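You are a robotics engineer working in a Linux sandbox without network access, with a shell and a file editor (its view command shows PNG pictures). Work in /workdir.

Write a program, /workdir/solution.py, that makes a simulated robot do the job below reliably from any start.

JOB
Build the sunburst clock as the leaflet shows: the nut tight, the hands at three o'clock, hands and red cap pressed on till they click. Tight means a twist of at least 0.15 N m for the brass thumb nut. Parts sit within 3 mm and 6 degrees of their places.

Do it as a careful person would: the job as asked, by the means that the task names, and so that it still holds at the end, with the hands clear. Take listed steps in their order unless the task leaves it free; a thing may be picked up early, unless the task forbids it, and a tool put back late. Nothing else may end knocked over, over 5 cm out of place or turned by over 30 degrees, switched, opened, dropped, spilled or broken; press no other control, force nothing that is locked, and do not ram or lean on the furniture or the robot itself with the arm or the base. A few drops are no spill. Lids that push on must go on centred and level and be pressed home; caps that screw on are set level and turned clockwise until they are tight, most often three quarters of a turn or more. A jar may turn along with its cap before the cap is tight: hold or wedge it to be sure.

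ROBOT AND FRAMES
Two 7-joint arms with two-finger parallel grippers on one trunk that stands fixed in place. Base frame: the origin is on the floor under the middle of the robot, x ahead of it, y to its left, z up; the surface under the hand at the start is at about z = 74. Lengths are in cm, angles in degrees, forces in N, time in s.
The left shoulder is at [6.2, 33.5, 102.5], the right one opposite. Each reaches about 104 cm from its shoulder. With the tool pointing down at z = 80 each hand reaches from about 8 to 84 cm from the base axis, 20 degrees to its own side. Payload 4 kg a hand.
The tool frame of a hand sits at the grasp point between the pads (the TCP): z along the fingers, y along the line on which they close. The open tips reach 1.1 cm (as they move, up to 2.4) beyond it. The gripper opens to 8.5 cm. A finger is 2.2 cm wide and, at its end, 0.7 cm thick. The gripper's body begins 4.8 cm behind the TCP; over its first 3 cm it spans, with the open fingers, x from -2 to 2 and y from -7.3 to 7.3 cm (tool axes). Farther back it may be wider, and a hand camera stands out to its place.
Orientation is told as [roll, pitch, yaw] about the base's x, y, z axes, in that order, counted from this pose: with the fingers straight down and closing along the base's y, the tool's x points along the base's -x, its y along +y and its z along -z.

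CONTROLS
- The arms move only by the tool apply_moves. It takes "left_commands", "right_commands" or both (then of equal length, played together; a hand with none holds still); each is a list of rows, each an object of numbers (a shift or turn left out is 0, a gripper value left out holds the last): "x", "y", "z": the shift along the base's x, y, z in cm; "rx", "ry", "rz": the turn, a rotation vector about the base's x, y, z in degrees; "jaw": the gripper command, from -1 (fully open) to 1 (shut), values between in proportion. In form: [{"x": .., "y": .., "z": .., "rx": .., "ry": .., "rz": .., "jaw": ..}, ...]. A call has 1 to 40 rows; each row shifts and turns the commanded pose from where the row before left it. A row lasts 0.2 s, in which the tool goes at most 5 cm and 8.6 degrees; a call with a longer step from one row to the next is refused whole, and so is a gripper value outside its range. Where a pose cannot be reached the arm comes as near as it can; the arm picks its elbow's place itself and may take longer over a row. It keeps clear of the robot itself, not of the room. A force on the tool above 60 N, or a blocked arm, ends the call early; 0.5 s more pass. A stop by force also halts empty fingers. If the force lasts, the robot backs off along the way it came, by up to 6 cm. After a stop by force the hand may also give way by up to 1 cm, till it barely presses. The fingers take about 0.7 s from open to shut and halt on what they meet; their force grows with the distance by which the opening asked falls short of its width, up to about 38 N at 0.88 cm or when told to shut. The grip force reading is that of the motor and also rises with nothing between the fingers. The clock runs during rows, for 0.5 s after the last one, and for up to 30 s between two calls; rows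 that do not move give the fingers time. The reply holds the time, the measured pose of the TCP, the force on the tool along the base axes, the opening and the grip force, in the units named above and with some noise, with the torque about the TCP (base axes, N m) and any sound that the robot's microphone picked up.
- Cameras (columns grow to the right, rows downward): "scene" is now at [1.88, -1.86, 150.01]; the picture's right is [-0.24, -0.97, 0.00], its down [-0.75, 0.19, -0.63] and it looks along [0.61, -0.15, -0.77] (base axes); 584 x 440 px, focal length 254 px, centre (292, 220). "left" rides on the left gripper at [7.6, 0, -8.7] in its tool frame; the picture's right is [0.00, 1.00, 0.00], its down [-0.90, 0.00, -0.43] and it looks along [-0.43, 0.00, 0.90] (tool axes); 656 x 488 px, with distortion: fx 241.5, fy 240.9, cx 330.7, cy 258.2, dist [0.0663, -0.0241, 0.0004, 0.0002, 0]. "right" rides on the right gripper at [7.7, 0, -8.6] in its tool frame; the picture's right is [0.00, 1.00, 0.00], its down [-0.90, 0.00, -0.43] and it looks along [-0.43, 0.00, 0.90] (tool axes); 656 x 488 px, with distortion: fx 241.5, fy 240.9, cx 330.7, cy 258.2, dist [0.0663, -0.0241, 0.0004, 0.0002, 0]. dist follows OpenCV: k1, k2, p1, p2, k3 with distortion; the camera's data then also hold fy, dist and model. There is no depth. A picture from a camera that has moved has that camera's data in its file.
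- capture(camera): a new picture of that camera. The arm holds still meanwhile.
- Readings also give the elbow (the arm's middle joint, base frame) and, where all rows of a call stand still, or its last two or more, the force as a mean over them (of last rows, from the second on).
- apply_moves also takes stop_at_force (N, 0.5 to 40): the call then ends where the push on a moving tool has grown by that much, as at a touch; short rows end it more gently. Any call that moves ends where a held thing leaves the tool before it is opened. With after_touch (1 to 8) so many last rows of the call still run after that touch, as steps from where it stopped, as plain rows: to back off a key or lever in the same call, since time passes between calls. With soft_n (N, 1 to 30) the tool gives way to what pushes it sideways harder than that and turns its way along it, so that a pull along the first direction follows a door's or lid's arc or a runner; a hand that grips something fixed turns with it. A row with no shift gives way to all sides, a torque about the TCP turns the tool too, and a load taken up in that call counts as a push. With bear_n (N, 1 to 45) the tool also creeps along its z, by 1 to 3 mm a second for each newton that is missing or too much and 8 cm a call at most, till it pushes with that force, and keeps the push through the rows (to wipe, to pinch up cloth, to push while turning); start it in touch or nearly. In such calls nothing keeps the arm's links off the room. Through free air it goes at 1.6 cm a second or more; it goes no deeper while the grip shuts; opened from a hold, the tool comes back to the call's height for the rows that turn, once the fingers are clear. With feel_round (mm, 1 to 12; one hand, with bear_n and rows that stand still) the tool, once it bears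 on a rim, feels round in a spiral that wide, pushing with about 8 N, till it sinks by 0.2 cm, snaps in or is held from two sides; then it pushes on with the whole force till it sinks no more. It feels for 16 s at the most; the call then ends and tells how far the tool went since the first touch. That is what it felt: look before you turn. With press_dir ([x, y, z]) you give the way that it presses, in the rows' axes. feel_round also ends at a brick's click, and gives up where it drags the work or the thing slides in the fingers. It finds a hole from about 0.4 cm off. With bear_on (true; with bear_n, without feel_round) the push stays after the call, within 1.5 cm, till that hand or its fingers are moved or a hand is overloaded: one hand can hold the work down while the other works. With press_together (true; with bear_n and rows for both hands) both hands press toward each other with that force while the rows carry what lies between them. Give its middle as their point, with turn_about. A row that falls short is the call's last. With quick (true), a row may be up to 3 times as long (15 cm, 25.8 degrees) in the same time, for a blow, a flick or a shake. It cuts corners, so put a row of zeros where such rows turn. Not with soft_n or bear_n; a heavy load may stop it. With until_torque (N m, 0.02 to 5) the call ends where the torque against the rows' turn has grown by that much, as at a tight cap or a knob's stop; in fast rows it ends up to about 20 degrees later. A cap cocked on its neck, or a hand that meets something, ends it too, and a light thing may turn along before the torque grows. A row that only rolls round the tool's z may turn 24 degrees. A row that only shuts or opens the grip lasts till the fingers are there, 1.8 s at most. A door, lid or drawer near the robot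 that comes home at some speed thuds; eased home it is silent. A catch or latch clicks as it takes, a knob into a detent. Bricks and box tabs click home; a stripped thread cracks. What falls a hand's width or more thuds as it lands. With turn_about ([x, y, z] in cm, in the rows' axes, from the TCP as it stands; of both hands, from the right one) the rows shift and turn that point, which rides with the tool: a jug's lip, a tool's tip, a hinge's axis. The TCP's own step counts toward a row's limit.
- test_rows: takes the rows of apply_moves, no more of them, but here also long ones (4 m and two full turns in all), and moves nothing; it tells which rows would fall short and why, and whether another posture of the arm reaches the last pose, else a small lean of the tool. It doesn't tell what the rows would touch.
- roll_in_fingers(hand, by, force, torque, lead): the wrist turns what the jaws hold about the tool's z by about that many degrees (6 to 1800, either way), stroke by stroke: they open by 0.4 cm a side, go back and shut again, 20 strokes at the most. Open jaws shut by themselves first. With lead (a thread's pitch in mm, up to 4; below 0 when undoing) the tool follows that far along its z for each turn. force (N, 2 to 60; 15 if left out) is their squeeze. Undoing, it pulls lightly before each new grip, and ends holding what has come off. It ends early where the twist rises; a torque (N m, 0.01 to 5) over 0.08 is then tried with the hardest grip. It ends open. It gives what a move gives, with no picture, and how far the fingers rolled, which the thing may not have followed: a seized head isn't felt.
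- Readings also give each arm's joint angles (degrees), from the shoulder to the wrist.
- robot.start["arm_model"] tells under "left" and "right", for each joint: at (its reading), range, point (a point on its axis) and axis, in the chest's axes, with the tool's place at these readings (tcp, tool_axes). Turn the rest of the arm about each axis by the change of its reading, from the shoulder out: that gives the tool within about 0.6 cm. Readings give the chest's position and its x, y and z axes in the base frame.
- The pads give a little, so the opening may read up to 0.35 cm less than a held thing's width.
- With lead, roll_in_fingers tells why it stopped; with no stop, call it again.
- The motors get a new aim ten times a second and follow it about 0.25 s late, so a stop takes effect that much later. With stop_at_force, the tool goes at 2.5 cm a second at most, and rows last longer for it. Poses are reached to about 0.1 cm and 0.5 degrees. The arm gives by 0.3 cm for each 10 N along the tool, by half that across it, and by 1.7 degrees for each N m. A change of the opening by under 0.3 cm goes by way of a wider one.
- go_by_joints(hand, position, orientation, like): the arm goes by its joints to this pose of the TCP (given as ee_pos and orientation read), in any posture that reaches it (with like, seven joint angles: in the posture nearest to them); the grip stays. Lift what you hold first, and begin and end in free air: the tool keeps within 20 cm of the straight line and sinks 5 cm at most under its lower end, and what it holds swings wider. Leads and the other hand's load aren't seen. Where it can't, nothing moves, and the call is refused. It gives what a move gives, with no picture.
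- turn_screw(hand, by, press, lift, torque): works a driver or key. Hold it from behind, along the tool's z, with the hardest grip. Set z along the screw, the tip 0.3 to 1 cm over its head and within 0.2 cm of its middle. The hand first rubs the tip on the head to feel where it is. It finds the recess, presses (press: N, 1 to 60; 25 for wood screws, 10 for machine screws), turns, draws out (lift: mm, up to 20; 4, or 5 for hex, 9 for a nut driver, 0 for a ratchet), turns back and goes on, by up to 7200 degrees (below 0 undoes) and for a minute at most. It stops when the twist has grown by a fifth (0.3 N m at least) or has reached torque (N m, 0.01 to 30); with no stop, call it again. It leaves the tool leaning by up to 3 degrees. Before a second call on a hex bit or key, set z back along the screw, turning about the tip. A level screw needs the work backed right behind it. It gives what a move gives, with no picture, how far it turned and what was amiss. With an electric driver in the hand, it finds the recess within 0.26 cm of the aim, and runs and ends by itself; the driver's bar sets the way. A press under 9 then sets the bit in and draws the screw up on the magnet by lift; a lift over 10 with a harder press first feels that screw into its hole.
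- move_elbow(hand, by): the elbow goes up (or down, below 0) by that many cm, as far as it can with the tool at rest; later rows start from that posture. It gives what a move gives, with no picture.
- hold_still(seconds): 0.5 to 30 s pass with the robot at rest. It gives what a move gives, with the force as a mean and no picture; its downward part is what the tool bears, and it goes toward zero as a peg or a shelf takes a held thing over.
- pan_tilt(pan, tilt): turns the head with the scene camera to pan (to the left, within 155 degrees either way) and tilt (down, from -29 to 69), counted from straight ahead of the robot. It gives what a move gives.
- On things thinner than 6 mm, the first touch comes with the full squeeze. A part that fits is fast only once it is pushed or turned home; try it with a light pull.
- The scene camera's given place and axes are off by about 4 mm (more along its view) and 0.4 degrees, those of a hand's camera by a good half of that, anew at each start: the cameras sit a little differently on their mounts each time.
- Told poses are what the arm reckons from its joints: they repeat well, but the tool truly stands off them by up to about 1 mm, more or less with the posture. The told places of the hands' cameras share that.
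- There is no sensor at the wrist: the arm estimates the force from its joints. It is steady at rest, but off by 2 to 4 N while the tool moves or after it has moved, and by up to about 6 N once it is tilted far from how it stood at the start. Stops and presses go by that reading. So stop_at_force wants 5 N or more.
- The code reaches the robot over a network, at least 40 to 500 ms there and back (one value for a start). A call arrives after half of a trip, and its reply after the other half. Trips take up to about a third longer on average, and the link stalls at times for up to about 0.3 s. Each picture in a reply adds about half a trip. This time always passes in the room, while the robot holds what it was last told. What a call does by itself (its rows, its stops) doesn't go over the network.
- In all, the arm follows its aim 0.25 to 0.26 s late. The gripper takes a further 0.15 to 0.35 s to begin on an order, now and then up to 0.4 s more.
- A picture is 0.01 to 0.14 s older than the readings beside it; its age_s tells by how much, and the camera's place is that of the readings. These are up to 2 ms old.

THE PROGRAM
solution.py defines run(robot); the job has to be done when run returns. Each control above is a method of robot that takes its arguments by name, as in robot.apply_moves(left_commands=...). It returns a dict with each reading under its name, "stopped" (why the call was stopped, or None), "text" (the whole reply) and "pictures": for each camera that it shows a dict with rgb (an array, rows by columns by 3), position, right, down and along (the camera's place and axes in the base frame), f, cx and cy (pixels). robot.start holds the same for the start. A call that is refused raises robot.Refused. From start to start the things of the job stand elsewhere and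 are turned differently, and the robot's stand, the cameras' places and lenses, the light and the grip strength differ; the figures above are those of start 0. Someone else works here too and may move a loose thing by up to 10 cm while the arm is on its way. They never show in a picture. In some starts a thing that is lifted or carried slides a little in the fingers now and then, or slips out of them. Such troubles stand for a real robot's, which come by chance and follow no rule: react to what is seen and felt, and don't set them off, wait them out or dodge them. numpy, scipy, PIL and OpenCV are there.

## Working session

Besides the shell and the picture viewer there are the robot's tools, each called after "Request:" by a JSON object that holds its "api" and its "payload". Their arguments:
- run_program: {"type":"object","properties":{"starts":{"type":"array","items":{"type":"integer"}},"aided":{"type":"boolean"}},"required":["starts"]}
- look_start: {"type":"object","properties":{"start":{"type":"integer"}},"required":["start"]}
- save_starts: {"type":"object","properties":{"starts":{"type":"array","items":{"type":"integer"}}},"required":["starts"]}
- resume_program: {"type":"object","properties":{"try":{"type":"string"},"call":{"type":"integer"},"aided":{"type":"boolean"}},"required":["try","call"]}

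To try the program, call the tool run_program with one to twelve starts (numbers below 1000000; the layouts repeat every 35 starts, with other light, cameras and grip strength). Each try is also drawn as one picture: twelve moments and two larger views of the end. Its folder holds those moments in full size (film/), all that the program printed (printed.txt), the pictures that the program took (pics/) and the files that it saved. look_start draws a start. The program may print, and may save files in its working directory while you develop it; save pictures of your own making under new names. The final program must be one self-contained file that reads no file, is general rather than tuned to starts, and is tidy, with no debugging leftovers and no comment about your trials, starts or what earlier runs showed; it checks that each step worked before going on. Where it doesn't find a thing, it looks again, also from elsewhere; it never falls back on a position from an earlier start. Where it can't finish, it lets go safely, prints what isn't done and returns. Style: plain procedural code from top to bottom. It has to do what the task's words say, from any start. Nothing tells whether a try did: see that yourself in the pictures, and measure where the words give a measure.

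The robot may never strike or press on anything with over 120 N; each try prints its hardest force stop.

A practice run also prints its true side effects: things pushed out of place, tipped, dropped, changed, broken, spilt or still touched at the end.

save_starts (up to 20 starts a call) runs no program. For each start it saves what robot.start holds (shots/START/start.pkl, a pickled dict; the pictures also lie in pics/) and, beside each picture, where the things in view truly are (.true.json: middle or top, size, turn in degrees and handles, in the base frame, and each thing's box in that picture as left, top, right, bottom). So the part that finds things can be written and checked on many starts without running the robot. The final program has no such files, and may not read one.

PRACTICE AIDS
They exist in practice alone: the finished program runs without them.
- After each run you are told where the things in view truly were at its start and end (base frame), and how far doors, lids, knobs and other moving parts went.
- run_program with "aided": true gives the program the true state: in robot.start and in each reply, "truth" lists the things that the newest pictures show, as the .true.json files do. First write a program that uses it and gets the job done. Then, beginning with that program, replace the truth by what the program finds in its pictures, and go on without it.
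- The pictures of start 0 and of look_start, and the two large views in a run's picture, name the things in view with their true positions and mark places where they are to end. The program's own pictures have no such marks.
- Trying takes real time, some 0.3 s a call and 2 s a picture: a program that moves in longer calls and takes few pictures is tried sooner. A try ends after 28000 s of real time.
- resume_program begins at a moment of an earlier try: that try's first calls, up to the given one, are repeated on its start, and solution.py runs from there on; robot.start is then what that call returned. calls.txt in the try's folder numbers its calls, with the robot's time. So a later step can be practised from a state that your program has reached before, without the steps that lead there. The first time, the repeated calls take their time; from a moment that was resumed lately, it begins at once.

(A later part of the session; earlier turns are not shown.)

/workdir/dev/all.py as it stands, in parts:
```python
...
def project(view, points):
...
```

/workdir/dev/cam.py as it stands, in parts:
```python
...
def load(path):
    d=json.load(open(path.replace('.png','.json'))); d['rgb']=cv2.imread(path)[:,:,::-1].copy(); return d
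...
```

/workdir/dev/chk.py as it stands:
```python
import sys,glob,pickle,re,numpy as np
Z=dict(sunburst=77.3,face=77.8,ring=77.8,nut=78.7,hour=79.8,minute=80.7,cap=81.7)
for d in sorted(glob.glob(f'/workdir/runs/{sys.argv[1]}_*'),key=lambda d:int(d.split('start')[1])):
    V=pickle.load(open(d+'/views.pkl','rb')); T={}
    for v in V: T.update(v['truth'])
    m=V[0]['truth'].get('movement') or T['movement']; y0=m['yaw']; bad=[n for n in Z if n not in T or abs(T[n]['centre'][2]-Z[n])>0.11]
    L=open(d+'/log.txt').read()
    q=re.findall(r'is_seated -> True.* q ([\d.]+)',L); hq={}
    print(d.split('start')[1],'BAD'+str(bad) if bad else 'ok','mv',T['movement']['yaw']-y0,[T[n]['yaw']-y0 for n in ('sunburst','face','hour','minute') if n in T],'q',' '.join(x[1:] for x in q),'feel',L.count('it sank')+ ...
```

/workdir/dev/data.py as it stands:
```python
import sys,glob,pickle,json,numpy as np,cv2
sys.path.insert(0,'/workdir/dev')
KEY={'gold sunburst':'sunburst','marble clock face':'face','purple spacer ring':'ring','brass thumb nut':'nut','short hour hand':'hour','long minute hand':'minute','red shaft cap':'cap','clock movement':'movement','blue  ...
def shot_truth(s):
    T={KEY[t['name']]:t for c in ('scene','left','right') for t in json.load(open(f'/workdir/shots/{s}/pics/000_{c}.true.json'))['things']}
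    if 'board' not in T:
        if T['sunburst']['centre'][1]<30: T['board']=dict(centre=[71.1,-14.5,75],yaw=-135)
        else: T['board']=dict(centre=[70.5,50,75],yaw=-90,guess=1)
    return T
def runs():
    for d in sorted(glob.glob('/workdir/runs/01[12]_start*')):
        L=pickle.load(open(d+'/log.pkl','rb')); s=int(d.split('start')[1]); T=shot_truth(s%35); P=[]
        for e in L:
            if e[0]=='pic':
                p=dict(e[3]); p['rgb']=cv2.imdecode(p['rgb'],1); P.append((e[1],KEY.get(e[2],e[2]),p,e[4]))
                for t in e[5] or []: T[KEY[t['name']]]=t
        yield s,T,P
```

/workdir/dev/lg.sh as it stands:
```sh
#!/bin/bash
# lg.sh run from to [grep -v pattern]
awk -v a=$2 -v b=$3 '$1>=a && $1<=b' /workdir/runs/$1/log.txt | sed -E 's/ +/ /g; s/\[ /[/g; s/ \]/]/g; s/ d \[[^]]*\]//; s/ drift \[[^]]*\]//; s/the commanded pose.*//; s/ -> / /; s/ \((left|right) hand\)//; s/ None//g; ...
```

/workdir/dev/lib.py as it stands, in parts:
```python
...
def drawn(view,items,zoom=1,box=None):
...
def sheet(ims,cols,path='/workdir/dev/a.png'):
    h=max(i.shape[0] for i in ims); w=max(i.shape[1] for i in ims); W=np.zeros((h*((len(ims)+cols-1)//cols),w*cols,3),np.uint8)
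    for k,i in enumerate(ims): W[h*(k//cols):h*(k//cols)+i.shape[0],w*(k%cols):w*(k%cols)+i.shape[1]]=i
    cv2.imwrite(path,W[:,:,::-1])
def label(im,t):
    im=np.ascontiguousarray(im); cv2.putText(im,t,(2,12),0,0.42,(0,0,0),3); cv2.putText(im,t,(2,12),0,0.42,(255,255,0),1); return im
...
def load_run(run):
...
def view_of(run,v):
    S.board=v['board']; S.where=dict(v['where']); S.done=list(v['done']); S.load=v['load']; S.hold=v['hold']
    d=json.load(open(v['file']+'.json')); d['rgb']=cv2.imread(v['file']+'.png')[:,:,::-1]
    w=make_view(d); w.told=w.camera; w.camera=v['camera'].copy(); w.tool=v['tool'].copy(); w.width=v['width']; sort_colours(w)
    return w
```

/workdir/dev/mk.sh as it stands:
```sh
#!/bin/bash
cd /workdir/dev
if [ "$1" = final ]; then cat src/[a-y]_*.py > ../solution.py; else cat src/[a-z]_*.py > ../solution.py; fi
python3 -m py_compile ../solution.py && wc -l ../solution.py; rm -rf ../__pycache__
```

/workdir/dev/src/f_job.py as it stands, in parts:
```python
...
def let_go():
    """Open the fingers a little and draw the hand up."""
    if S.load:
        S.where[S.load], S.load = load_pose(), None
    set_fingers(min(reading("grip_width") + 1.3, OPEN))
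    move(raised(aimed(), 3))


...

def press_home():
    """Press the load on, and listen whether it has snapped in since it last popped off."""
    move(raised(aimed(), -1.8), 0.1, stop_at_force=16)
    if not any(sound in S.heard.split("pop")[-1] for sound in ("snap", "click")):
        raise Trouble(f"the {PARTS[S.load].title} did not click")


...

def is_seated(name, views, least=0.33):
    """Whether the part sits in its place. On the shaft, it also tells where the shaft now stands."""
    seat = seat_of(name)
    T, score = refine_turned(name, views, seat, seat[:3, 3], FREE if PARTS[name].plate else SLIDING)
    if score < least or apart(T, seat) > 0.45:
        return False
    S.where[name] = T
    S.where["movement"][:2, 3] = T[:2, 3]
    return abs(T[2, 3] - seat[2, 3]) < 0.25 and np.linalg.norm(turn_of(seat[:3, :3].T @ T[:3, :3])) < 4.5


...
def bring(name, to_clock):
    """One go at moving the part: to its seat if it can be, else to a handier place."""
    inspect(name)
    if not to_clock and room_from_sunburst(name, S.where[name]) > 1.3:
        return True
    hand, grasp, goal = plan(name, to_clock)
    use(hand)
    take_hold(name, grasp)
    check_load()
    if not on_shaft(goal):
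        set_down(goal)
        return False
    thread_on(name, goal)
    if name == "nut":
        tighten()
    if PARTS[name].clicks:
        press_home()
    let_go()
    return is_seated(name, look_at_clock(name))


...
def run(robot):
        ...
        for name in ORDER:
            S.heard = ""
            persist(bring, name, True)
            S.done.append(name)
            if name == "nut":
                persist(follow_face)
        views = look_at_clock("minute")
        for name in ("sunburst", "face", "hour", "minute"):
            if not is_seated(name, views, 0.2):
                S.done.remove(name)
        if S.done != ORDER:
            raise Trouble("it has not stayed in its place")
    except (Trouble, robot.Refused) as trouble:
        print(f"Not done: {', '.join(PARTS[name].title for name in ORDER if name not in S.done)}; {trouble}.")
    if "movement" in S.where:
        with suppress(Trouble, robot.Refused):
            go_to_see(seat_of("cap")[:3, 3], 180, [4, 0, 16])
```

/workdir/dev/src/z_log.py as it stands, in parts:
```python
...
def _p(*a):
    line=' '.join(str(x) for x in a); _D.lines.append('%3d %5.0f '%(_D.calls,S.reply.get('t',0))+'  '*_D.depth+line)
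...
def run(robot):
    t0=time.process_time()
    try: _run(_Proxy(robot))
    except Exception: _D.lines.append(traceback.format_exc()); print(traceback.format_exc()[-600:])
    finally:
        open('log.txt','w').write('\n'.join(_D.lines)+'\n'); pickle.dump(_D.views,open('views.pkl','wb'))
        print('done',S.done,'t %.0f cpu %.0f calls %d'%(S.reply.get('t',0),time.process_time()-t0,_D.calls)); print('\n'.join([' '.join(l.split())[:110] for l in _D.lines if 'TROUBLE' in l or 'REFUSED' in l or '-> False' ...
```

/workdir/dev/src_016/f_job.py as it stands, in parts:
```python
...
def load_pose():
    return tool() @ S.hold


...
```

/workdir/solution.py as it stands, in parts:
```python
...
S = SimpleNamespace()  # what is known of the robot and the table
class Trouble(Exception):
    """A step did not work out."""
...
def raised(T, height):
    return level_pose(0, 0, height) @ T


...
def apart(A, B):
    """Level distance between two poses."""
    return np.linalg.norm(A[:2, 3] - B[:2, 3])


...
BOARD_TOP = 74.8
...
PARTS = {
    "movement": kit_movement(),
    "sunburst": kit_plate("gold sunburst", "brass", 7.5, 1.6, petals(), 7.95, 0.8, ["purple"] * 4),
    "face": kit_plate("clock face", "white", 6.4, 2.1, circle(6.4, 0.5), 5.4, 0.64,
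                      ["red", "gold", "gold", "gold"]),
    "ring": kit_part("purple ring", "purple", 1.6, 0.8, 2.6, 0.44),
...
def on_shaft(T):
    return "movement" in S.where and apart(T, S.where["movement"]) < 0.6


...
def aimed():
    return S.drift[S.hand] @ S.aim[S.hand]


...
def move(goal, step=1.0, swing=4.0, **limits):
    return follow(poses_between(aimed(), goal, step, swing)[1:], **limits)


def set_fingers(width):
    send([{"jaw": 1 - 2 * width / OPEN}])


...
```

```bash
cd /workdir/dev; python3 chk.py 026; ./lg.sh 026_start26 280 316; echo; ./lg.sh 026_start27 165 232 | grep -v 720
```

```text
17 ok mv 0.0 [-3.0, -3.0, -2.0, -2.0] q .79 .73 .79 .48 .74 .70 .91 .77 .73 .42 .49 feel 0 tw ['8']
18 ok mv 0.0 [-2.0, -2.0, -1.0, -1.0] q .78 .53 .81 .63 .60 .65 .89 .77 .55 .34 .42 feel 0 tw ['5']
19 ok mv 0.0 [-1.0, -2.0, -1.0, -1.0] q .78 .78 .77 .43 .73 .69 .87 .78 .77 .49 .47 feel 1 tw ['4']
20 ok mv 0.0 [-2.0, -2.0, -1.0, -1.0] q .77 .82 .81 .50 .71 .70 .92 .78 .84 .43 .49 feel 1 tw ['4']
21 ok mv 0.0 [-2.0, -1.0, -1.0, -1.0] q .79 .82 .83 .71 .69 .66 .89 .78 .82 .40 .49 feel 0 tw ['26']
22 ok mv 0.0 [-3.0, -3.0, -2.0, -1.0] q .77 .84 .83 .49 .71 .70 .93 .78 .83 .40 .46 feel 0 tw ['3']
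23 ok mv 0.0 [-3.0, -3.0, -2.0, -2.0] q .77 .78 .78 .63 .57 .54 .90 .76 .76 .41 .37 feel 0 tw ['5']
24 ok mv 0.0 [-3.0, -3.0, -3.0, -2.0] q .78 .83 .85 .61 .68 .66 .91 .79 .86 .49 .44 feel 0 tw ['7']
25 ok mv 0.0 [-2.0, -2.0, -1.0, -1.0] q .76 .78 .80 .47 .66 .69 .93 .77 .78 .40 .49 feel 0 tw ['5']
26 ok mv 0.0 [-1.0, -1.0, 1.0, 0.0] q .79 .83 .82 .53 .66 .70 .93 .77 .84 .49 .50 feel 1 tw ['4']
27 ok mv 0.0 [-3.0, -3.0, -4.0, -3.0] q .77 .72 .76 .58 .56 .58 .86 .77 .73 .35 .38 feel 0 tw ['7']
28 ok mv 0.0 [-1.0, -1.0, 0.0, 0.0] q .77 .77 .81 .47 .65 .67 .91 .77 .79 .37 .45 feel 0 tw ['5']
284 724 take_hold w 1.48 q 0.90
285 724 check_load [51.39 3.54 75.4] y-90.0 t0.0 | true [51.5, 3.5, 75.4] 42.0 0 err [-0.11 0.04 0.] q 0.98 h [-0.02 0.03 2.59]
287 731 check_load [62.1 40.14 82.85] y-90.5 t0.1 | true [62.2, 40.1, 82.8] 42.0 0 err [-0.1 0.04 0.05] q 0.99 h [-0. 0.03 2.6]
289 733 check_load [62.41 40.06 82.87] y-90.5 t0.1 | true [62.5, 40.0, 82.9] 42.0 0 err [-0.09 0.06 -0.03] q 0.96 h [-0.01 0.03 2.61]
291 734 ~ apply row 8: force [62.52, 39.95, 83.84] F [-1.9, -0.7, 2.7] M [0.13, -0.22, 0.03] w 1.48
291 736 lower gap 1.32 z 81.25
291 736 press_home
292 736 ~ apply row 14: force [62.51, 40.01, 83.44] F [-1.1, 0.5, 3.1] M [0.04, -0.09, 0.1] w 1.48
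292 740 TROUBLE the red cap did not click
292 740 recover
293 740 ~ apply row 3: force [62.52, 40.01, 83.45] F [-0.2, 0.2, 2.4] M [-0.1, 0.01, -0.02] w 1.48
293 741 lower gap 6.86 z 80.86
294 741 ~ apply snap [62.52, 40.01, 83.44] F [0.5, -0.1, 1.0] M [-0.04, 0.11, 0.05] w 2.81
295 744 bring cap True
301 754 measure [62.44 40.07 81.59] y-90.0 t0.0 | true [62.5, 40.0, 81.7] 38.0 0 err [-0.06 0.07 -0.11] q 0.92
301 754 plan left lean 0 roll 97 seat
306 763 take_hold w 1.48 q 0.89
307 763 check_load [62.48 40.02 81.56] y-90.0 t0.1 | true [62.5, 40.0, 81.7] 38.0 0 err [-0.02 0.02 -0.14] q 0.90 h [-0.03 0.03 2.6]
308 763 ~ apply row 4: force [62.55, 40.02, 83.55] F [-0.8, 0.5, 1.6] M [-0.13, -0.03, 0.12] w 1.48
308 765 lower gap 1.03 z 80.96
308 765 press_home
309 765 ~ apply row 12: force [62.54, 40.02, 83.5] F [-1.5, 0.3, 1.0] M [-0.09, -0.09, 0.09] w 1.48

170 540 bring hour True
176 552 measure [49.14 -15.93 75.2] y47.9 t0.0 | true [49.2, -15.9, 75.2] 48.0 0 err [-0.06 -0.03 -0.] q 0.77
176 552 plan right lean 0 roll 236 seat
181 563 take_hold w 1.6 q 0.83
182 563 check_load [49.13 -15.89 75.22] y48.0 t0.1 | true [49.2, -15.9, 75.2] 48.0 0 err [-0.07 0.01 0.02] q 0.73 h [0.02 0.01 2.6]
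185 574 check_load [71.37 -16.87 82.63] y-136.8 t0.2 | true [71.4, -16.9, 82.6] -137.0 0 err [-0.03 0.03 0.03] q 0.73 h [-0.04 0.05 2.63]
187 578 lower gap 0.04 z 80.09
188 578 check_load [71.41 -16.84 80.51] y-136.7 t0.2 | true [71.4, -16.9, 80.5] -138.0 1 err [0.01 0.06 0.01] q 0.52 h [-0.08 0.04 2.64]
190 580 ~ apply row 7: force snap [72.48, -15.97, 82.0] F [0.2, -0.7, 0.3] M [-0.14, -0.04, 0.06] w 1.6
190 582 lower gap 1.22 z 79.37
190 582 press_home
191 582 ~ apply row 14: force [72.48, -15.96, 82.0] F [-0.7, 0.4, -0.2] M [-0.04, -0.02, -0.23] w 1.6
199 602 is_seated True [71.39 -16.88 79.75] y-138.9 t0.0 | true [71.4, -16.9, 79.8] -139.0 0 err [-0.01 0.02 -0.05] q 0.56
199 602 bring minute True
205 614 measure [47.75 -26.11 75.2] y120.7 t0.0 | true [47.8, -26.1, 75.2] 121.0 0 err [-0.05 -0.01 0.] q 0.75
205 614 plan right lean 0 roll 65 seat
210 622 take_hold w 1.56 q 0.76
211 622 check_load [47.74 -26.12 75.21] y121.3 t0.1 | true [47.8, -26.2, 75.2] 122.0 0 err [-0.06 0.08 0.01] q 0.68 h [0.02 0.02 2.66]
213 629 check_load [73.99 -17.63 82.7] y-136.5 t0.1 | true [74.0, -17.6, 82.7] -137.0 0 err [-0.01 -0.03 -0.] q 0.70 h [0.04 0.06 2.64]
215 633 lower gap -0.00 z 80.95
216 633 check_load [74.01 -17.66 81.38] y-137.7 t0.1 | true [74.0, -17.6, 81.3] -138.0 0 err [0.01 -0.06 0.08] q 0.68 h [0.08 0.06 2.62]
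218 634 ~ apply row 6: force snap [72.42, -15.95, 83.0] F [-1.4, -1.4, -0.1] M [0.06, -0.37, -0.08] w 1.56
218 636 lower gap 1.32 z 80.37
218 636 press_home
219 636 ~ apply row 14: force [72.46, -15.92, 83.0] F [-2.2, 0.6, 0.4] M [-0.29, -0.3, -0.04] w 1.56
227 652 is_seated True [73.95 -17.65 80.68] y-137.4 t0.0 | true [74.0, -17.6, 80.7] -138.0 0 err [-0.05 -0.05 -0.02] q 0.58
227 652 bring cap True
```

```bash
cd /workdir/dev; cat > slips.py <<'E'
import sys,glob,pickle,re,numpy as np
for d in sorted(sum([glob.glob(f'/workdir/runs/{a}_*') for a in sys.argv[1:]],[])):
    try: L=open(d+'/log.txt').read().split('\n')
    except: continue
    V=pickle.load(open(d+'/views.pkl','rb')); calls={int(l.split()[0]):float(l.split()[1]) for l in open(d+'/calls.txt')}
    for i,l in enumerate(L):
        if 'left the tool' in l and '~' in l:
            c=int(l.split()[0]); v=[v for v in V if v['call']<c][-1]; n=v['load']; pos=np.array(eval(re.search(r'\[[^\]]*\]',l).group(0)))
            after=[w['truth'][n] for w in V if w['call']>c and n in w['truth']][0]; m=v['where']['movement'][:2,3]; b=np.array(v['truth'][n]['centre'])
            print(d.split('/')[-1],n,re.search(r'row \d+',l).group(0),'dt %.1f'%(calls[c]-calls[v['call']]),'up %.1f'%(pos[2]-v['tool'][2,3]),'went %.1f'%np.linalg.norm(pos[:2]-v['tool'][:2,3]),'| from shaft %.0f -> %.0f'%(np.linalg.norm(b[:2]-m),np.linalg.norm(after['centre'][:2]-m)),'moved %.1f'%np.linalg.norm(b[:2]-after['centre'][:2]),'tilt',after['tilt'],'z',after['centre'][2])
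E
python3 slips.py 016 025 026
```

```text
016_start2 sunburst row 13 dt 3.3 up 8.7 went 6.1 | from shaft 22 -> 17 moved 4.9 tilt 0 z 75.7
016_start3 cap row 8 dt 2.7 up 1.5 went 6.1 | from shaft 38 -> 38 moved 0.1 tilt 0 z 75.4
016_start4 sunburst row 14 dt 3.7 up 4.3 went 6.0 | from shaft 20 -> 18 moved 1.9 tilt 0 z 75.7
016_start4 sunburst row 15 dt 4.0 up 9.0 went 6.5 | from shaft 18 -> 15 moved 3.9 tilt 0 z 75.7
016_start4 nut row 15 dt 3.9 up 3.2 went 15.7 | from shaft 37 -> 28 moved 9.2 tilt 0 z 75.2
016_start5 face row 18 dt 4.1 up 3.4 went 19.9 | from shaft 40 -> 29 moved 10.7 tilt 0 z 75.7
025_start10 minute row 15 dt 4.2 up 4.4 went 16.3 | from shaft 27 -> 18 moved 9.5 tilt 0 z 75.2
025_start11 minute row 15 dt 3.9 up 4.0 went 16.8 | from shaft 30 -> 19 moved 10.9 tilt 0 z 75.2
025_start12 nut row 17 dt 3.9 up 4.9 went 18.2 | from shaft 28 -> 16 moved 11.9 tilt 0 z 75.2
025_start13 sunburst row 10 dt 3.5 up 2.4 went 9.6 | from shaft 31 -> 28 moved 2.9 tilt 0 z 75.7
025_start16 face row 11 dt 3.6 up 6.4 went 10.4 | from shaft 22 -> 17 moved 4.7 tilt 0 z 75.7
025_start16 ring row 10 dt 2.5 up 1.1 went 5.2 | from shaft 34 -> 33 moved 1.5 tilt 0 z 75.2
025_start16 ring row 8 dt 2.2 up 1.4 went 6.0 | from shaft 33 -> 33 moved 0.1 tilt 0 z 75.2
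026_start18 ring row 19 dt 4.5 up 5.2 went 22.2 | from shaft 32 -> 16 moved 15.8 tilt 0 z 75.2
026_start18 nut row 14 dt 3.4 up 3.2 went 14.1 | from shaft 35 -> 27 moved 7.5 tilt 0 z 75.2
026_start21 sunburst row 14 dt 4.5 up 2.7 went 2.9 | from shaft 34 -> 30 moved 4.3 tilt 0 z 75.7
026_start28 sunburst row 10 dt 3.5 up 8.1 went 9.4 | from shaft 23 -> 20 moved 2.6 tilt 0 z 75.7
```

```bash
cd /workdir/dev/src; python3 - <<'E'
def sub(f,a,b):
    s=open(f).read(); assert s.count(a)==1,(f,a,s.count(a)); open(f,'w').write(s.replace(a,b))
sub('f_job.py','''def press_home():
    """Press the load on, and listen whether it has snapped in since it last popped off."""
    move(raised(aimed(), -1.8), 0.1, stop_at_force=16)
    if not any(sound in S.heard.split("pop")[-1] for sound in ("snap", "click")):
        raise Trouble(f"the {PARTS[S.load].title} did not click")
''','''def press_home(name):
    """Press the load on and let it go. It must have snapped in since it last popped off."""
    move(raised(aimed(), -1.8), 0.1, stop_at_force=16)
    let_go()
    if not any(sound in S.heard.split("pop")[-1] for sound in ("snap", "click")):
        raise Trouble(f"the {PARTS[name].title} did not click")
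''')
sub('f_job.py','''    if PARTS[name].clicks:
        press_home()
    let_go()
''','''    if PARTS[name].clicks:
        press_home(name)
    else:
        let_go()
''')
sub('f_job.py','def is_seated(name, views, least=0.33):','def is_seated(name, views, least=0.33, askew=3.6):')
sub('f_job.py','@ T[:3, :3])) < 4.5','@ T[:3, :3])) < askew')
sub('f_job.py','is_seated(name, views, 0.2)','is_seated(name, views, 0.2, 5.5)')
E
cat > ../drop.py <<'E'

# ---- development: forced drops
_follow=follow; _dropped=set(); _rng=None
def follow(way,width=None,**k):
    global _rng
    if _rng is None: _rng=np.random.default_rng(int(abs(S.robot.start['pictures']['scene']['position'][0]*1000+S.robot.start['right_ee_pos'][0]*100)))
    n=S.load
    if n and n not in _dropped and len(way)>8 and on_shaft(way[-1]@S.hold) and not on_shaft(load_pose()):
        _dropped.add(n); d=_rng.uniform(*{'sunburst':(7,15),'face':(7,16)}.get(n,(3,12)))
        i=next(i for i,T in enumerate(way) if apart(T@S.hold,S.where['movement'])<d)
        _follow(way[:i+1]); _p('TROUBLE drop',n,'%.1f from the shaft, up %.1f'%(apart(load_pose(),S.where['movement']),load_pose()[2,3]-BOARD_TOP))
        S.load=None; set_fingers(PARTS[n].width+0.7); S.load=n; set_fingers(0)
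    return _follow(way,width,**k)
E
cd ..; sed -i "s/or 'MOVED' in l\]\[:8\]/or 'MOVED' in l if 'slipped' not in l and 'drop' not in l][:5]/" src/z_log.py; ./mk.sh; cat drop.py >> ../solution.py
```

```text
1329 ../solution.py
```

Request:
{"api": "run_program", "payload": {"starts": [29,30,31,32,33,34,70,84], "aided": true}}

```text
start 29: the program ran to its end; ended at 543 s after 297 calls; force stops 0; side effects: none; picture: runs/027_start29/film.png
truly, at the start (base frame, cm): gold sunburst middle [85.5, 0.1, 75.7], turned -144.0 degrees; marble clock face middle [65.5, -28.3, 75.7], turned 133.0 degrees; purple spacer ring middle [36.5, -42.5, 74.4], turned -172.0 degrees; brass thumb nut middle [48.6, -37.4, 75.2], turned -90.0 degrees; short hour hand middle [59.0, -13.6, 75.2], turned -125.0 degrees; long minute hand middle [47.8, -27.8, 75.2], turned -91.0 degrees; red shaft cap middle [39.0, -25.2, 75.4], turned 149.0 degrees
truly, at the end (base frame, cm): gold sunburst middle [72.4, -15.9, 77.3], turned -136.0 degrees; marble clock face middle [72.4, -15.9, 77.8], turned -136.0 degrees; purple spacer ring middle [61.0, -20.9, 75.2], turned -2.0 degrees; brass thumb nut middle [48.6, -37.4, 75.2], turned -90.0 degrees; short hour hand middle [56.1, -18.5, 75.2], turned -126.0 degrees; long minute hand middle [47.8, -27.8, 75.2], turned -91.0 degrees; red shaft cap middle [39.0, -25.2, 75.4], turned 149.0 degrees; clock movement middle [72.4, -15.9, 78.3], turned -135.0 degrees; blue project board middle [71.1, -14.5, 75.0], turned -135.0 degrees; clock leaflet middle [87.9, -42.7, 87.3], turned -133.0 degrees
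Not done: purple ring, thumb nut, hour hand, minute hand, red cap; the purple ring cannot be grasped where it lies.
done ['sunburst', 'face'] t 543 cpu 38 calls 297
213 399 TROUBLE the purple ring cannot be grasped where it lies
221 413 TROUBLE the purple ring cannot be grasped where it lies
229 427 TROUBLE the purple ring cannot be grasped where it lies
237 440 TROUBLE the purple ring cannot be grasped where it lies
245 454 TROUBLE the purple ring cannot be grasped where it lies

start 30: the program ran to its end; ended at 2632 s after 1218 calls; force stops 0; side effects: none; picture: runs/027_start30/film.png
truly, at the start (base frame, cm): gold sunburst middle [66.0, 56.4, 75.7], turned 4.0 degrees; marble clock face middle [70.5, 14.5, 75.7], turned 79.0 degrees; purple spacer ring middle [73.6, -2.5, 75.0], turned -46.0 degrees; brass thumb nut middle [55.6, -0.8, 75.2], turned -125.0 degrees; short hour hand middle [50.8, 23.3, 75.2], turned 5.0 degrees; long minute hand middle [54.4, 14.5, 75.2], turned -149.0 degrees; red shaft cap middle [50.9, 2.5, 75.4], turned 19.0 degrees; clock movement middle [62.5, 40.0, 78.3], turned -90.0 degrees; blue project board middle [60.5, 40.0, 75.0], turned -90.0 degrees
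truly, at the end (base frame, cm): gold sunburst middle [65.1, 48.0, 79.3], turned -49.0 degrees; marble clock face middle [70.5, 14.5, 75.7], turned 79.0 degrees; purple spacer ring middle [73.6, -2.5, 75.0], turned -46.0 degrees; brass thumb nut middle [55.6, -0.8, 75.2], turned -125.0 degrees; short hour hand middle [50.8, 23.3, 75.2], turned 5.0 degrees; long minute hand middle [54.4, 14.5, 75.2], turned -149.0 degrees; red shaft cap middle [50.9, 2.5, 75.4], turned 19.0 degrees; clock movement middle [62.5, 40.0, 78.3], turned -90.0 degrees; blue project board middle [60.5, 40.0, 75.0], turned -90.0 degrees; clock leaflet middle [91.4, 50.4, 87.3], turned -87.0 degrees
Not done: gold sunburst, clock face, purple ring, thumb nut, hour hand, minute hand, red cap; the gold sunburst is not to be found.
done [] t 2632 cpu 115 calls 1218
114 250 TROUBLE the gold sunburst is not to be found
224 486 TROUBLE the gold sunburst is not to be found
334 721 TROUBLE the gold sunburst is not to be found
444 958 TROUBLE the gold sunburst is not to be found
554 1196 TROUBLE the gold sunburst is not to be found

start 31: the program ran to its end; ended at 997 s after 485 calls; force stops 0; side effects: none; picture: runs/027_start31/film.png
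truly, at the start (base frame, cm): gold sunburst middle [66.9, 70.1, 75.7], turned 57.0 degrees; marble clock face middle [71.5, 36.2, 75.7], turned 13.0 degrees; purple spacer ring middle [75.7, 21.2, 75.2], turned 127.0 degrees; brass thumb nut middle [64.0, 22.9, 75.2], turned -141.0 degrees; short hour hand middle [50.2, 37.3, 75.2], turned -111.0 degrees; long minute hand middle [51.0, 26.6, 75.2], turned 149.0 degrees; red shaft cap middle [53.6, 9.9, 75.4], turned -145.0 degrees; blue project board middle [65.5, 50.0, 75.0], turned -90.0 degrees; clock movement middle [67.5, 50.0, 78.3], turned -90.0 degrees
truly, at the end (base frame, cm): gold sunburst middle [72.6, 56.8, 77.3], turned -20.0 degrees; marble clock face middle [69.6, 30.1, 75.7], turned 13.0 degrees; purple spacer ring middle [75.7, 21.2, 75.2], turned 127.0 degrees; brass thumb nut middle [64.0, 22.9, 75.2], turned -141.0 degrees; short hour hand middle [50.2, 37.3, 75.2], turned -111.0 degrees; long minute hand middle [51.0, 26.6, 75.2], turned 149.0 degrees; clock movement middle [67.5, 50.0, 78.3], turned -90.0 degrees; blue project board middle [65.5, 50.0, 75.0], turned -90.0 degrees; clock leaflet middle [96.1, 52.1, 87.3], turned -85.0 degrees
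Not done: gold sunburst, clock face, purple ring, thumb nut, hour hand, minute hand, red cap; the gold sunburst is not to be found.
done [] t 997 cpu 41 calls 485
86 189 TROUBLE the gold sunburst is not to be found
112 240 TROUBLE the gold sunburst is not to be found
138 292 TROUBLE the gold sunburst is not to be found
164 344 TROUBLE the gold sunburst is not to be found
208 431 TROUBLE the gold sunburst is not to be found

start 32: the program ran to its end; ended at 2556 s after 1316 calls; force stops 0; side effects: none; picture: runs/027_start32/film.png
truly, at the start (base frame, cm): gold sunburst middle [62.3, 71.6, 75.7], turned 137.0 degrees; marble clock face middle [72.4, 38.2, 75.7], turned -167.0 degrees; purple spacer ring middle [81.6, 24.8, 75.2], turned 85.0 degrees; brass thumb nut middle [63.1, 15.8, 75.2], turned 44.0 degrees; short hour hand middle [49.8, 38.2, 75.2], turned -55.0 degrees; long minute hand middle [57.1, 28.1, 75.2], turned -179.0 degrees; red shaft cap middle [52.6, 16.8, 75.4], turned -65.0 degrees; blue project board middle [65.5, 50.0, 75.0], turned -90.0 degrees; clock movement middle [67.5, 50.0, 78.3], turned -90.0 degrees
truly, at the end (base frame, cm): gold sunburst middle [67.5, 50.0, 77.3], turned -90.0 degrees; marble clock face middle [67.5, 38.4, 77.8], turned -135.0 degrees; purple spacer ring middle [81.6, 24.8, 75.2], turned 84.0 degrees; long minute hand middle [57.1, 28.0, 75.2], turned -179.0 degrees; blue project board middle [65.5, 50.0, 75.0], turned -90.0 degrees; clock leaflet middle [97.0, 55.4, 87.3], turned -89.0 degrees
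Not done: clock face, purple ring, thumb nut, hour hand, minute hand, red cap; the clock face is not to be found.
done ['sunburst'] t 2556 cpu 126 calls 1316
212 421 TROUBLE the clock face is not to be found
322 631 TROUBLE the clock face is not to be found
432 843 TROUBLE the clock face is not to be found
542 1056 TROUBLE the clock face is not to be found
652 1270 TROUBLE the clock face is not to be found

start 33: the program ran to its end; ended at 1453 s after 711 calls; force stops 0; side effects: none; picture: runs/027_start33/film.png
truly, at the start (base frame, cm): gold sunburst middle [60.4, 69.1, 75.7], turned 18.0 degrees; marble clock face middle [68.8, 26.5, 75.7], turned 108.0 degrees; purple spacer ring middle [64.7, -4.5, 74.4], turned -105.0 degrees; brass thumb nut middle [71.4, 8.2, 75.2], turned 173.0 degrees; short hour hand middle [54.2, 26.2, 75.2], turned -27.0 degrees; long minute hand middle [46.3, 10.9, 75.2], turned 45.0 degrees; red shaft cap middle [56.6, 3.6, 75.4], turned 138.0 degrees; clock movement middle [62.5, 40.0, 78.3], turned -90.0 degrees; blue project board middle [60.5, 40.0, 75.0], turned -90.0 degrees
truly, at the end (base frame, cm): gold sunburst middle [62.5, 40.0, 77.3], turned -90.0 degrees; marble clock face middle [66.8, 27.3, 77.3], turned 177.0 degrees; purple spacer ring middle [64.7, -4.5, 74.4], turned -105.0 degrees; brass thumb nut middle [71.4, 8.2, 75.2], turned 173.0 degrees; short hour hand middle [54.2, 26.2, 75.2], turned -27.0 degrees; long minute hand middle [46.3, 10.9, 75.2], turned 45.0 degrees; red shaft cap middle [56.6, 3.6, 75.4], turned 138.0 degrees; clock movement middle [62.5, 40.0, 78.3], turned -90.0 degrees; blue project board middle [60.5, 40.0, 75.0], turned -90.0 degrees; clock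 leaflet middle [92.6, 37.9, 87.3], turned -98.0 degrees
Not done: clock face, purple ring, thumb nut, hour hand, minute hand, red cap; the clock face is not to be found.
done ['sunburst'] t 1453 cpu 70 calls 711
63 140 MOVED sunburst [60.4, 69.1, 75.7] call 60 -> [63.3, 64.3, 75.7] 0
63 140 TROUBLE the gold sunburst is no longer where it was
159 343 TROUBLE the clock face is not to be found
212 448 TROUBLE the clock face is not to be found
265 554 TROUBLE the clock face is not to be found

start 34: the program ran to its end; ended at 1036 s after 577 calls; force stops 0; side effects: none; picture: runs/027_start34/film.png
truly, at the start (base frame, cm): gold sunburst middle [82.0, 2.6, 75.7], turned -58.0 degrees; marble clock face middle [60.8, -34.7, 75.7], turned -120.0 degrees; purple spacer ring middle [58.8, -49.9, 75.2], turned 86.0 degrees; brass thumb nut middle [44.2, -35.7, 75.2], turned -155.0 degrees; short hour hand middle [53.5, -21.5, 75.2], turned -135.0 degrees; long minute hand middle [49.4, -19.2, 75.2], turned -28.0 degrees; red shaft cap middle [48.3, -26.0, 75.4], turned 53.0 degrees; blue project board middle [71.1, -14.5, 75.0], turned -135.0 degrees; clock movement middle [72.5, -15.9, 78.3], turned -135.0 degrees
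truly, at the end (base frame, cm): gold sunburst middle [72.4, -15.9, 77.3], turned -135.0 degrees; marble clock face middle [65.4, -26.8, 77.5], turned -130.0 degrees; purple spacer ring middle [58.8, -49.9, 75.2], turned 86.0 degrees; brass thumb nut middle [44.2, -35.7, 75.2], turned -155.0 degrees; short hour hand middle [53.5, -21.5, 75.2], turned -135.0 degrees; long minute hand middle [49.4, -19.2, 75.2], turned -28.0 degrees; red shaft cap middle [48.3, -26.0, 75.4], turned 53.0 degrees; clock movement middle [72.5, -15.9, 78.3], turned -135.0 degrees; blue project board middle [71.1, -14.5, 75.0], turned -135.0 degrees; clock leaflet middle [95.2, -35.8, 87.3], turned -124.0 degrees
Not done: clock face, purple ring, thumb nut, hour hand, minute hand, red cap; the clock face is not to be found.
done ['sunburst'] t 1035 cpu 49 calls 577
133 265 TROUBLE the clock face is not to be found
177 341 TROUBLE the clock face is not to be found
221 417 TROUBLE the clock face is not to be found
265 494 TROUBLE the clock face is not to be found
309 570 TROUBLE the clock face is not to be found

start 70: the program ran to its end; ended at 1436 s after 670 calls; force stops 0; side effects: none; picture: runs/027_start70/film.png
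truly, at the start (base frame, cm): gold sunburst middle [95.5, 4.7, 75.7], turned -52.0 degrees; marble clock face middle [62.2, -37.1, 75.7], turned 148.0 degrees; purple spacer ring middle [45.7, -18.7, 75.2], turned -41.0 degrees; brass thumb nut middle [44.1, -36.9, 75.2], turned 71.0 degrees; short hour hand middle [54.6, -16.7, 75.2], turned -58.0 degrees; long minute hand middle [47.6, -27.0, 75.2], turned -135.0 degrees; red shaft cap middle [39.1, -23.3, 75.4], turned -47.0 degrees
truly, at the end (base frame, cm): gold sunburst middle [72.5, -15.8, 77.3], turned -139.0 degrees; marble clock face middle [72.5, -15.8, 77.8], turned -139.0 degrees; purple spacer ring middle [72.5, -15.8, 77.8], turned -89.0 degrees; brass thumb nut middle [72.5, -15.9, 78.7], turned 49.0 degrees; short hour hand middle [62.0, -13.8, 75.2], turned 158.0 degrees; long minute hand middle [47.5, -27.0, 75.2], turned -135.0 degrees; red shaft cap middle [39.1, -23.3, 75.4], turned -47.0 degrees; clock movement middle [72.5, -15.9, 78.3], turned -135.0 degrees; blue project board middle [71.1, -14.5, 75.0], turned -135.0 degrees; clock leaflet middle [87.8, -41.2, 87.3], turned -138.0 degrees
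Not done: hour hand, minute hand, red cap; the hour hand cannot be grasped where it lies.
done ['sunburst', 'face', 'ring', 'nut'] t 1436 cpu 76 calls 670
153 311 TROUBLE the clock face is not to be found
188 372 TROUBLE the clock face is not to be found
223 430 TROUBLE the clock face is not to be found
267 507 TROUBLE the clock face is not to be found
311 584 TROUBLE the clock face is not to be found

start 84: the program ran to its end; ended at 800 s after 384 calls; force stops 0; side effects: none; picture: runs/027_start84/film.png
truly, at the start (base frame, cm): gold sunburst middle [63.2, 62.5, 75.7], turned -156.0 degrees; marble clock face middle [67.3, 21.3, 75.7], turned 46.0 degrees; purple spacer ring middle [49.9, -0.1, 75.2], turned -150.0 degrees; brass thumb nut middle [62.6, 6.5, 75.2], turned -40.0 degrees; short hour hand middle [46.6, 30.2, 75.2], turned 104.0 degrees; long minute hand middle [47.6, 17.4, 75.2], turned -29.0 degrees; red shaft cap middle [50.8, 9.0, 75.4], turned -95.0 degrees; clock movement middle [62.5, 40.0, 78.3], turned -90.0 degrees; blue project board middle [60.5, 40.0, 75.0], turned -90.0 degrees
truly, at the end (base frame, cm): gold sunburst middle [62.5, 40.0, 77.3], turned -90.0 degrees; marble clock face middle [62.5, 40.1, 77.8], turned -90.0 degrees; purple spacer ring middle [62.5, 40.1, 77.8], turned -121.0 degrees; brass thumb nut middle [62.6, 32.9, 78.3], turned -29.0 degrees; short hour hand middle [46.6, 30.2, 75.2], turned 104.0 degrees; long minute hand middle [47.6, 17.4, 75.2], turned -29.0 degrees; clock movement middle [62.5, 40.0, 78.3], turned -90.0 degrees; blue project board middle [60.5, 40.0, 75.0], turned -90.0 degrees; clock leaflet middle [93.2, 45.8, 87.3], turned -98.0 degrees
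Not done: thumb nut, hour hand, minute hand, red cap; the thumb nut cannot be grasped where it lies.
done ['sunburst', 'face', 'ring'] t 800 cpu 45 calls 384
187 409 TROUBLE the purple ring does not go down the shaft
240 513 TROUBLE the thumb nut cannot be grasped where it lies
254 541 TROUBLE the thumb nut cannot be grasped where it lies
268 569 TROUBLE the thumb nut cannot be grasped where it lies
282 596 TROUBLE the thumb nut cannot be grasped where it lies
```

```bash
cd /workdir/dev; for s in 29 30 31 32 33 34 70 84; do echo -n "$s: "; grep -h 'drop' ../runs/027_start$s/log.txt | sed -E 's/.*drop //; s/ from the shaft, up / up /' | tr '\n' ';'; echo; done; cat > t20.py <<'E'
from lib import *
ims=[]
for s,n in ((29,'ring'),(30,'sunburst'),(31,'sunburst'),(32,'face'),(33,'face'),(34,'face'),(70,'hour'),(84,'nut')):
    run=f'027_start{s}'; V=load_run(run); v=V[-1]; t=[u['truth'][n] for u in V if n in u['truth']][-1]; print(s,n,t)
    c=np.array(t['centre']); cand=[u for u in V[-25:] if n in u['truth']]; v=min(cand,key=lambda u:np.linalg.norm(u['tool'][:3,3]+9*u['tool'][:3,2]-c))
    w=view_of(run,v); u=project(w,c); h=200 if PARTS[n].plate else 110
    ims.append(label(drawn(w,[],180/h,(u[0]-h,u[1]-h,u[0]+h,u[1]+h)),f'{s} {n} {t["tilt"]}'))
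sheet(ims,4)
E
python3 t20.py
```

```text
29: sunburst 13.8 up 7.7;face 15.3 up 4.8;ring 7.2 up 6.2;
30: sunburst 8.2 up 8.6;
31: sunburst 8.4 up 8.3;
32: sunburst 13.7 up 7.9;face 10.1 up 7.7;
33: sunburst 13.7 up 7.8;face 13.2 up 4.7;
34: sunburst 7.8 up 8.5;face 12.3 up 4.9;
70: sunburst 13.1 up 8.2;face 12.7 up 4.9;ring 2.8 up 8.4;nut 4.3 up 7.8;hour 7.7 up 4.4;
84: sunburst 12.3 up 8.5;face 14.7 up 4.7;ring 4.3 up 7.9;nut 7.3 up 5.8;
29 ring {'name': 'purple spacer ring', 'centre': [61.0, -20.9, 75.2], 'size': [3.2, 3.2, 0.8], 'yaw': -2.0, 'tilt': 180, 'foot_top_z': [74.8, 75.6]}
30 sunburst {'name': 'gold sunburst', 'centre': [65.1, 48.0, 79.3], 'size': [22.0, 22.0, 1.7], 'yaw': -49.0, 'tilt': 23, 'foot_top_z': [72.4, 86.1]}
31 sunburst {'name': 'gold sunburst', 'centre': [72.6, 56.8, 77.3], 'size': [22.0, 22.0, 1.7], 'yaw': -20.0, 'tilt': 10, 'foot_top_z': [73.9, 80.8]}
32 face {'name': 'marble clock face', 'centre': [67.5, 38.4, 77.8], 'size': [12.8, 12.8, 1.7], 'yaw': -135.0, 'tilt': 21, 'foot_top_z': [73.8, 81.8]}
33 face {'name': 'marble clock face', 'centre': [66.8, 27.3, 77.3], 'size': [12.8, 12.8, 1.7], 'yaw': 177.0, 'tilt': 16, 'foot_top_z': [74.1, 80.6]}
34 face {'name': 'marble clock face', 'centre': [65.4, -26.8, 77.5], 'size': [12.8, 12.8, 1.7], 'yaw': -130.0, 'tilt': 17, 'foot_top_z': [74.1, 80.8]}
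70 hour {'name': 'short hour hand', 'centre': [62.0, -13.8, 75.2], 'size': [4.4, 1.6, 0.8], 'yaw': 158.0, 'tilt': 180, 'foot_top_z': [74.8, 75.6]}
84 nut {'name': 'brass thumb nut', 'centre': [62.6, 32.9, 78.3], 'size': [2.4, 2.4, 0.9], 'yaw': -29.0, 'tilt': 39, 'foot_top_z': [76.9, 79.7]}
```

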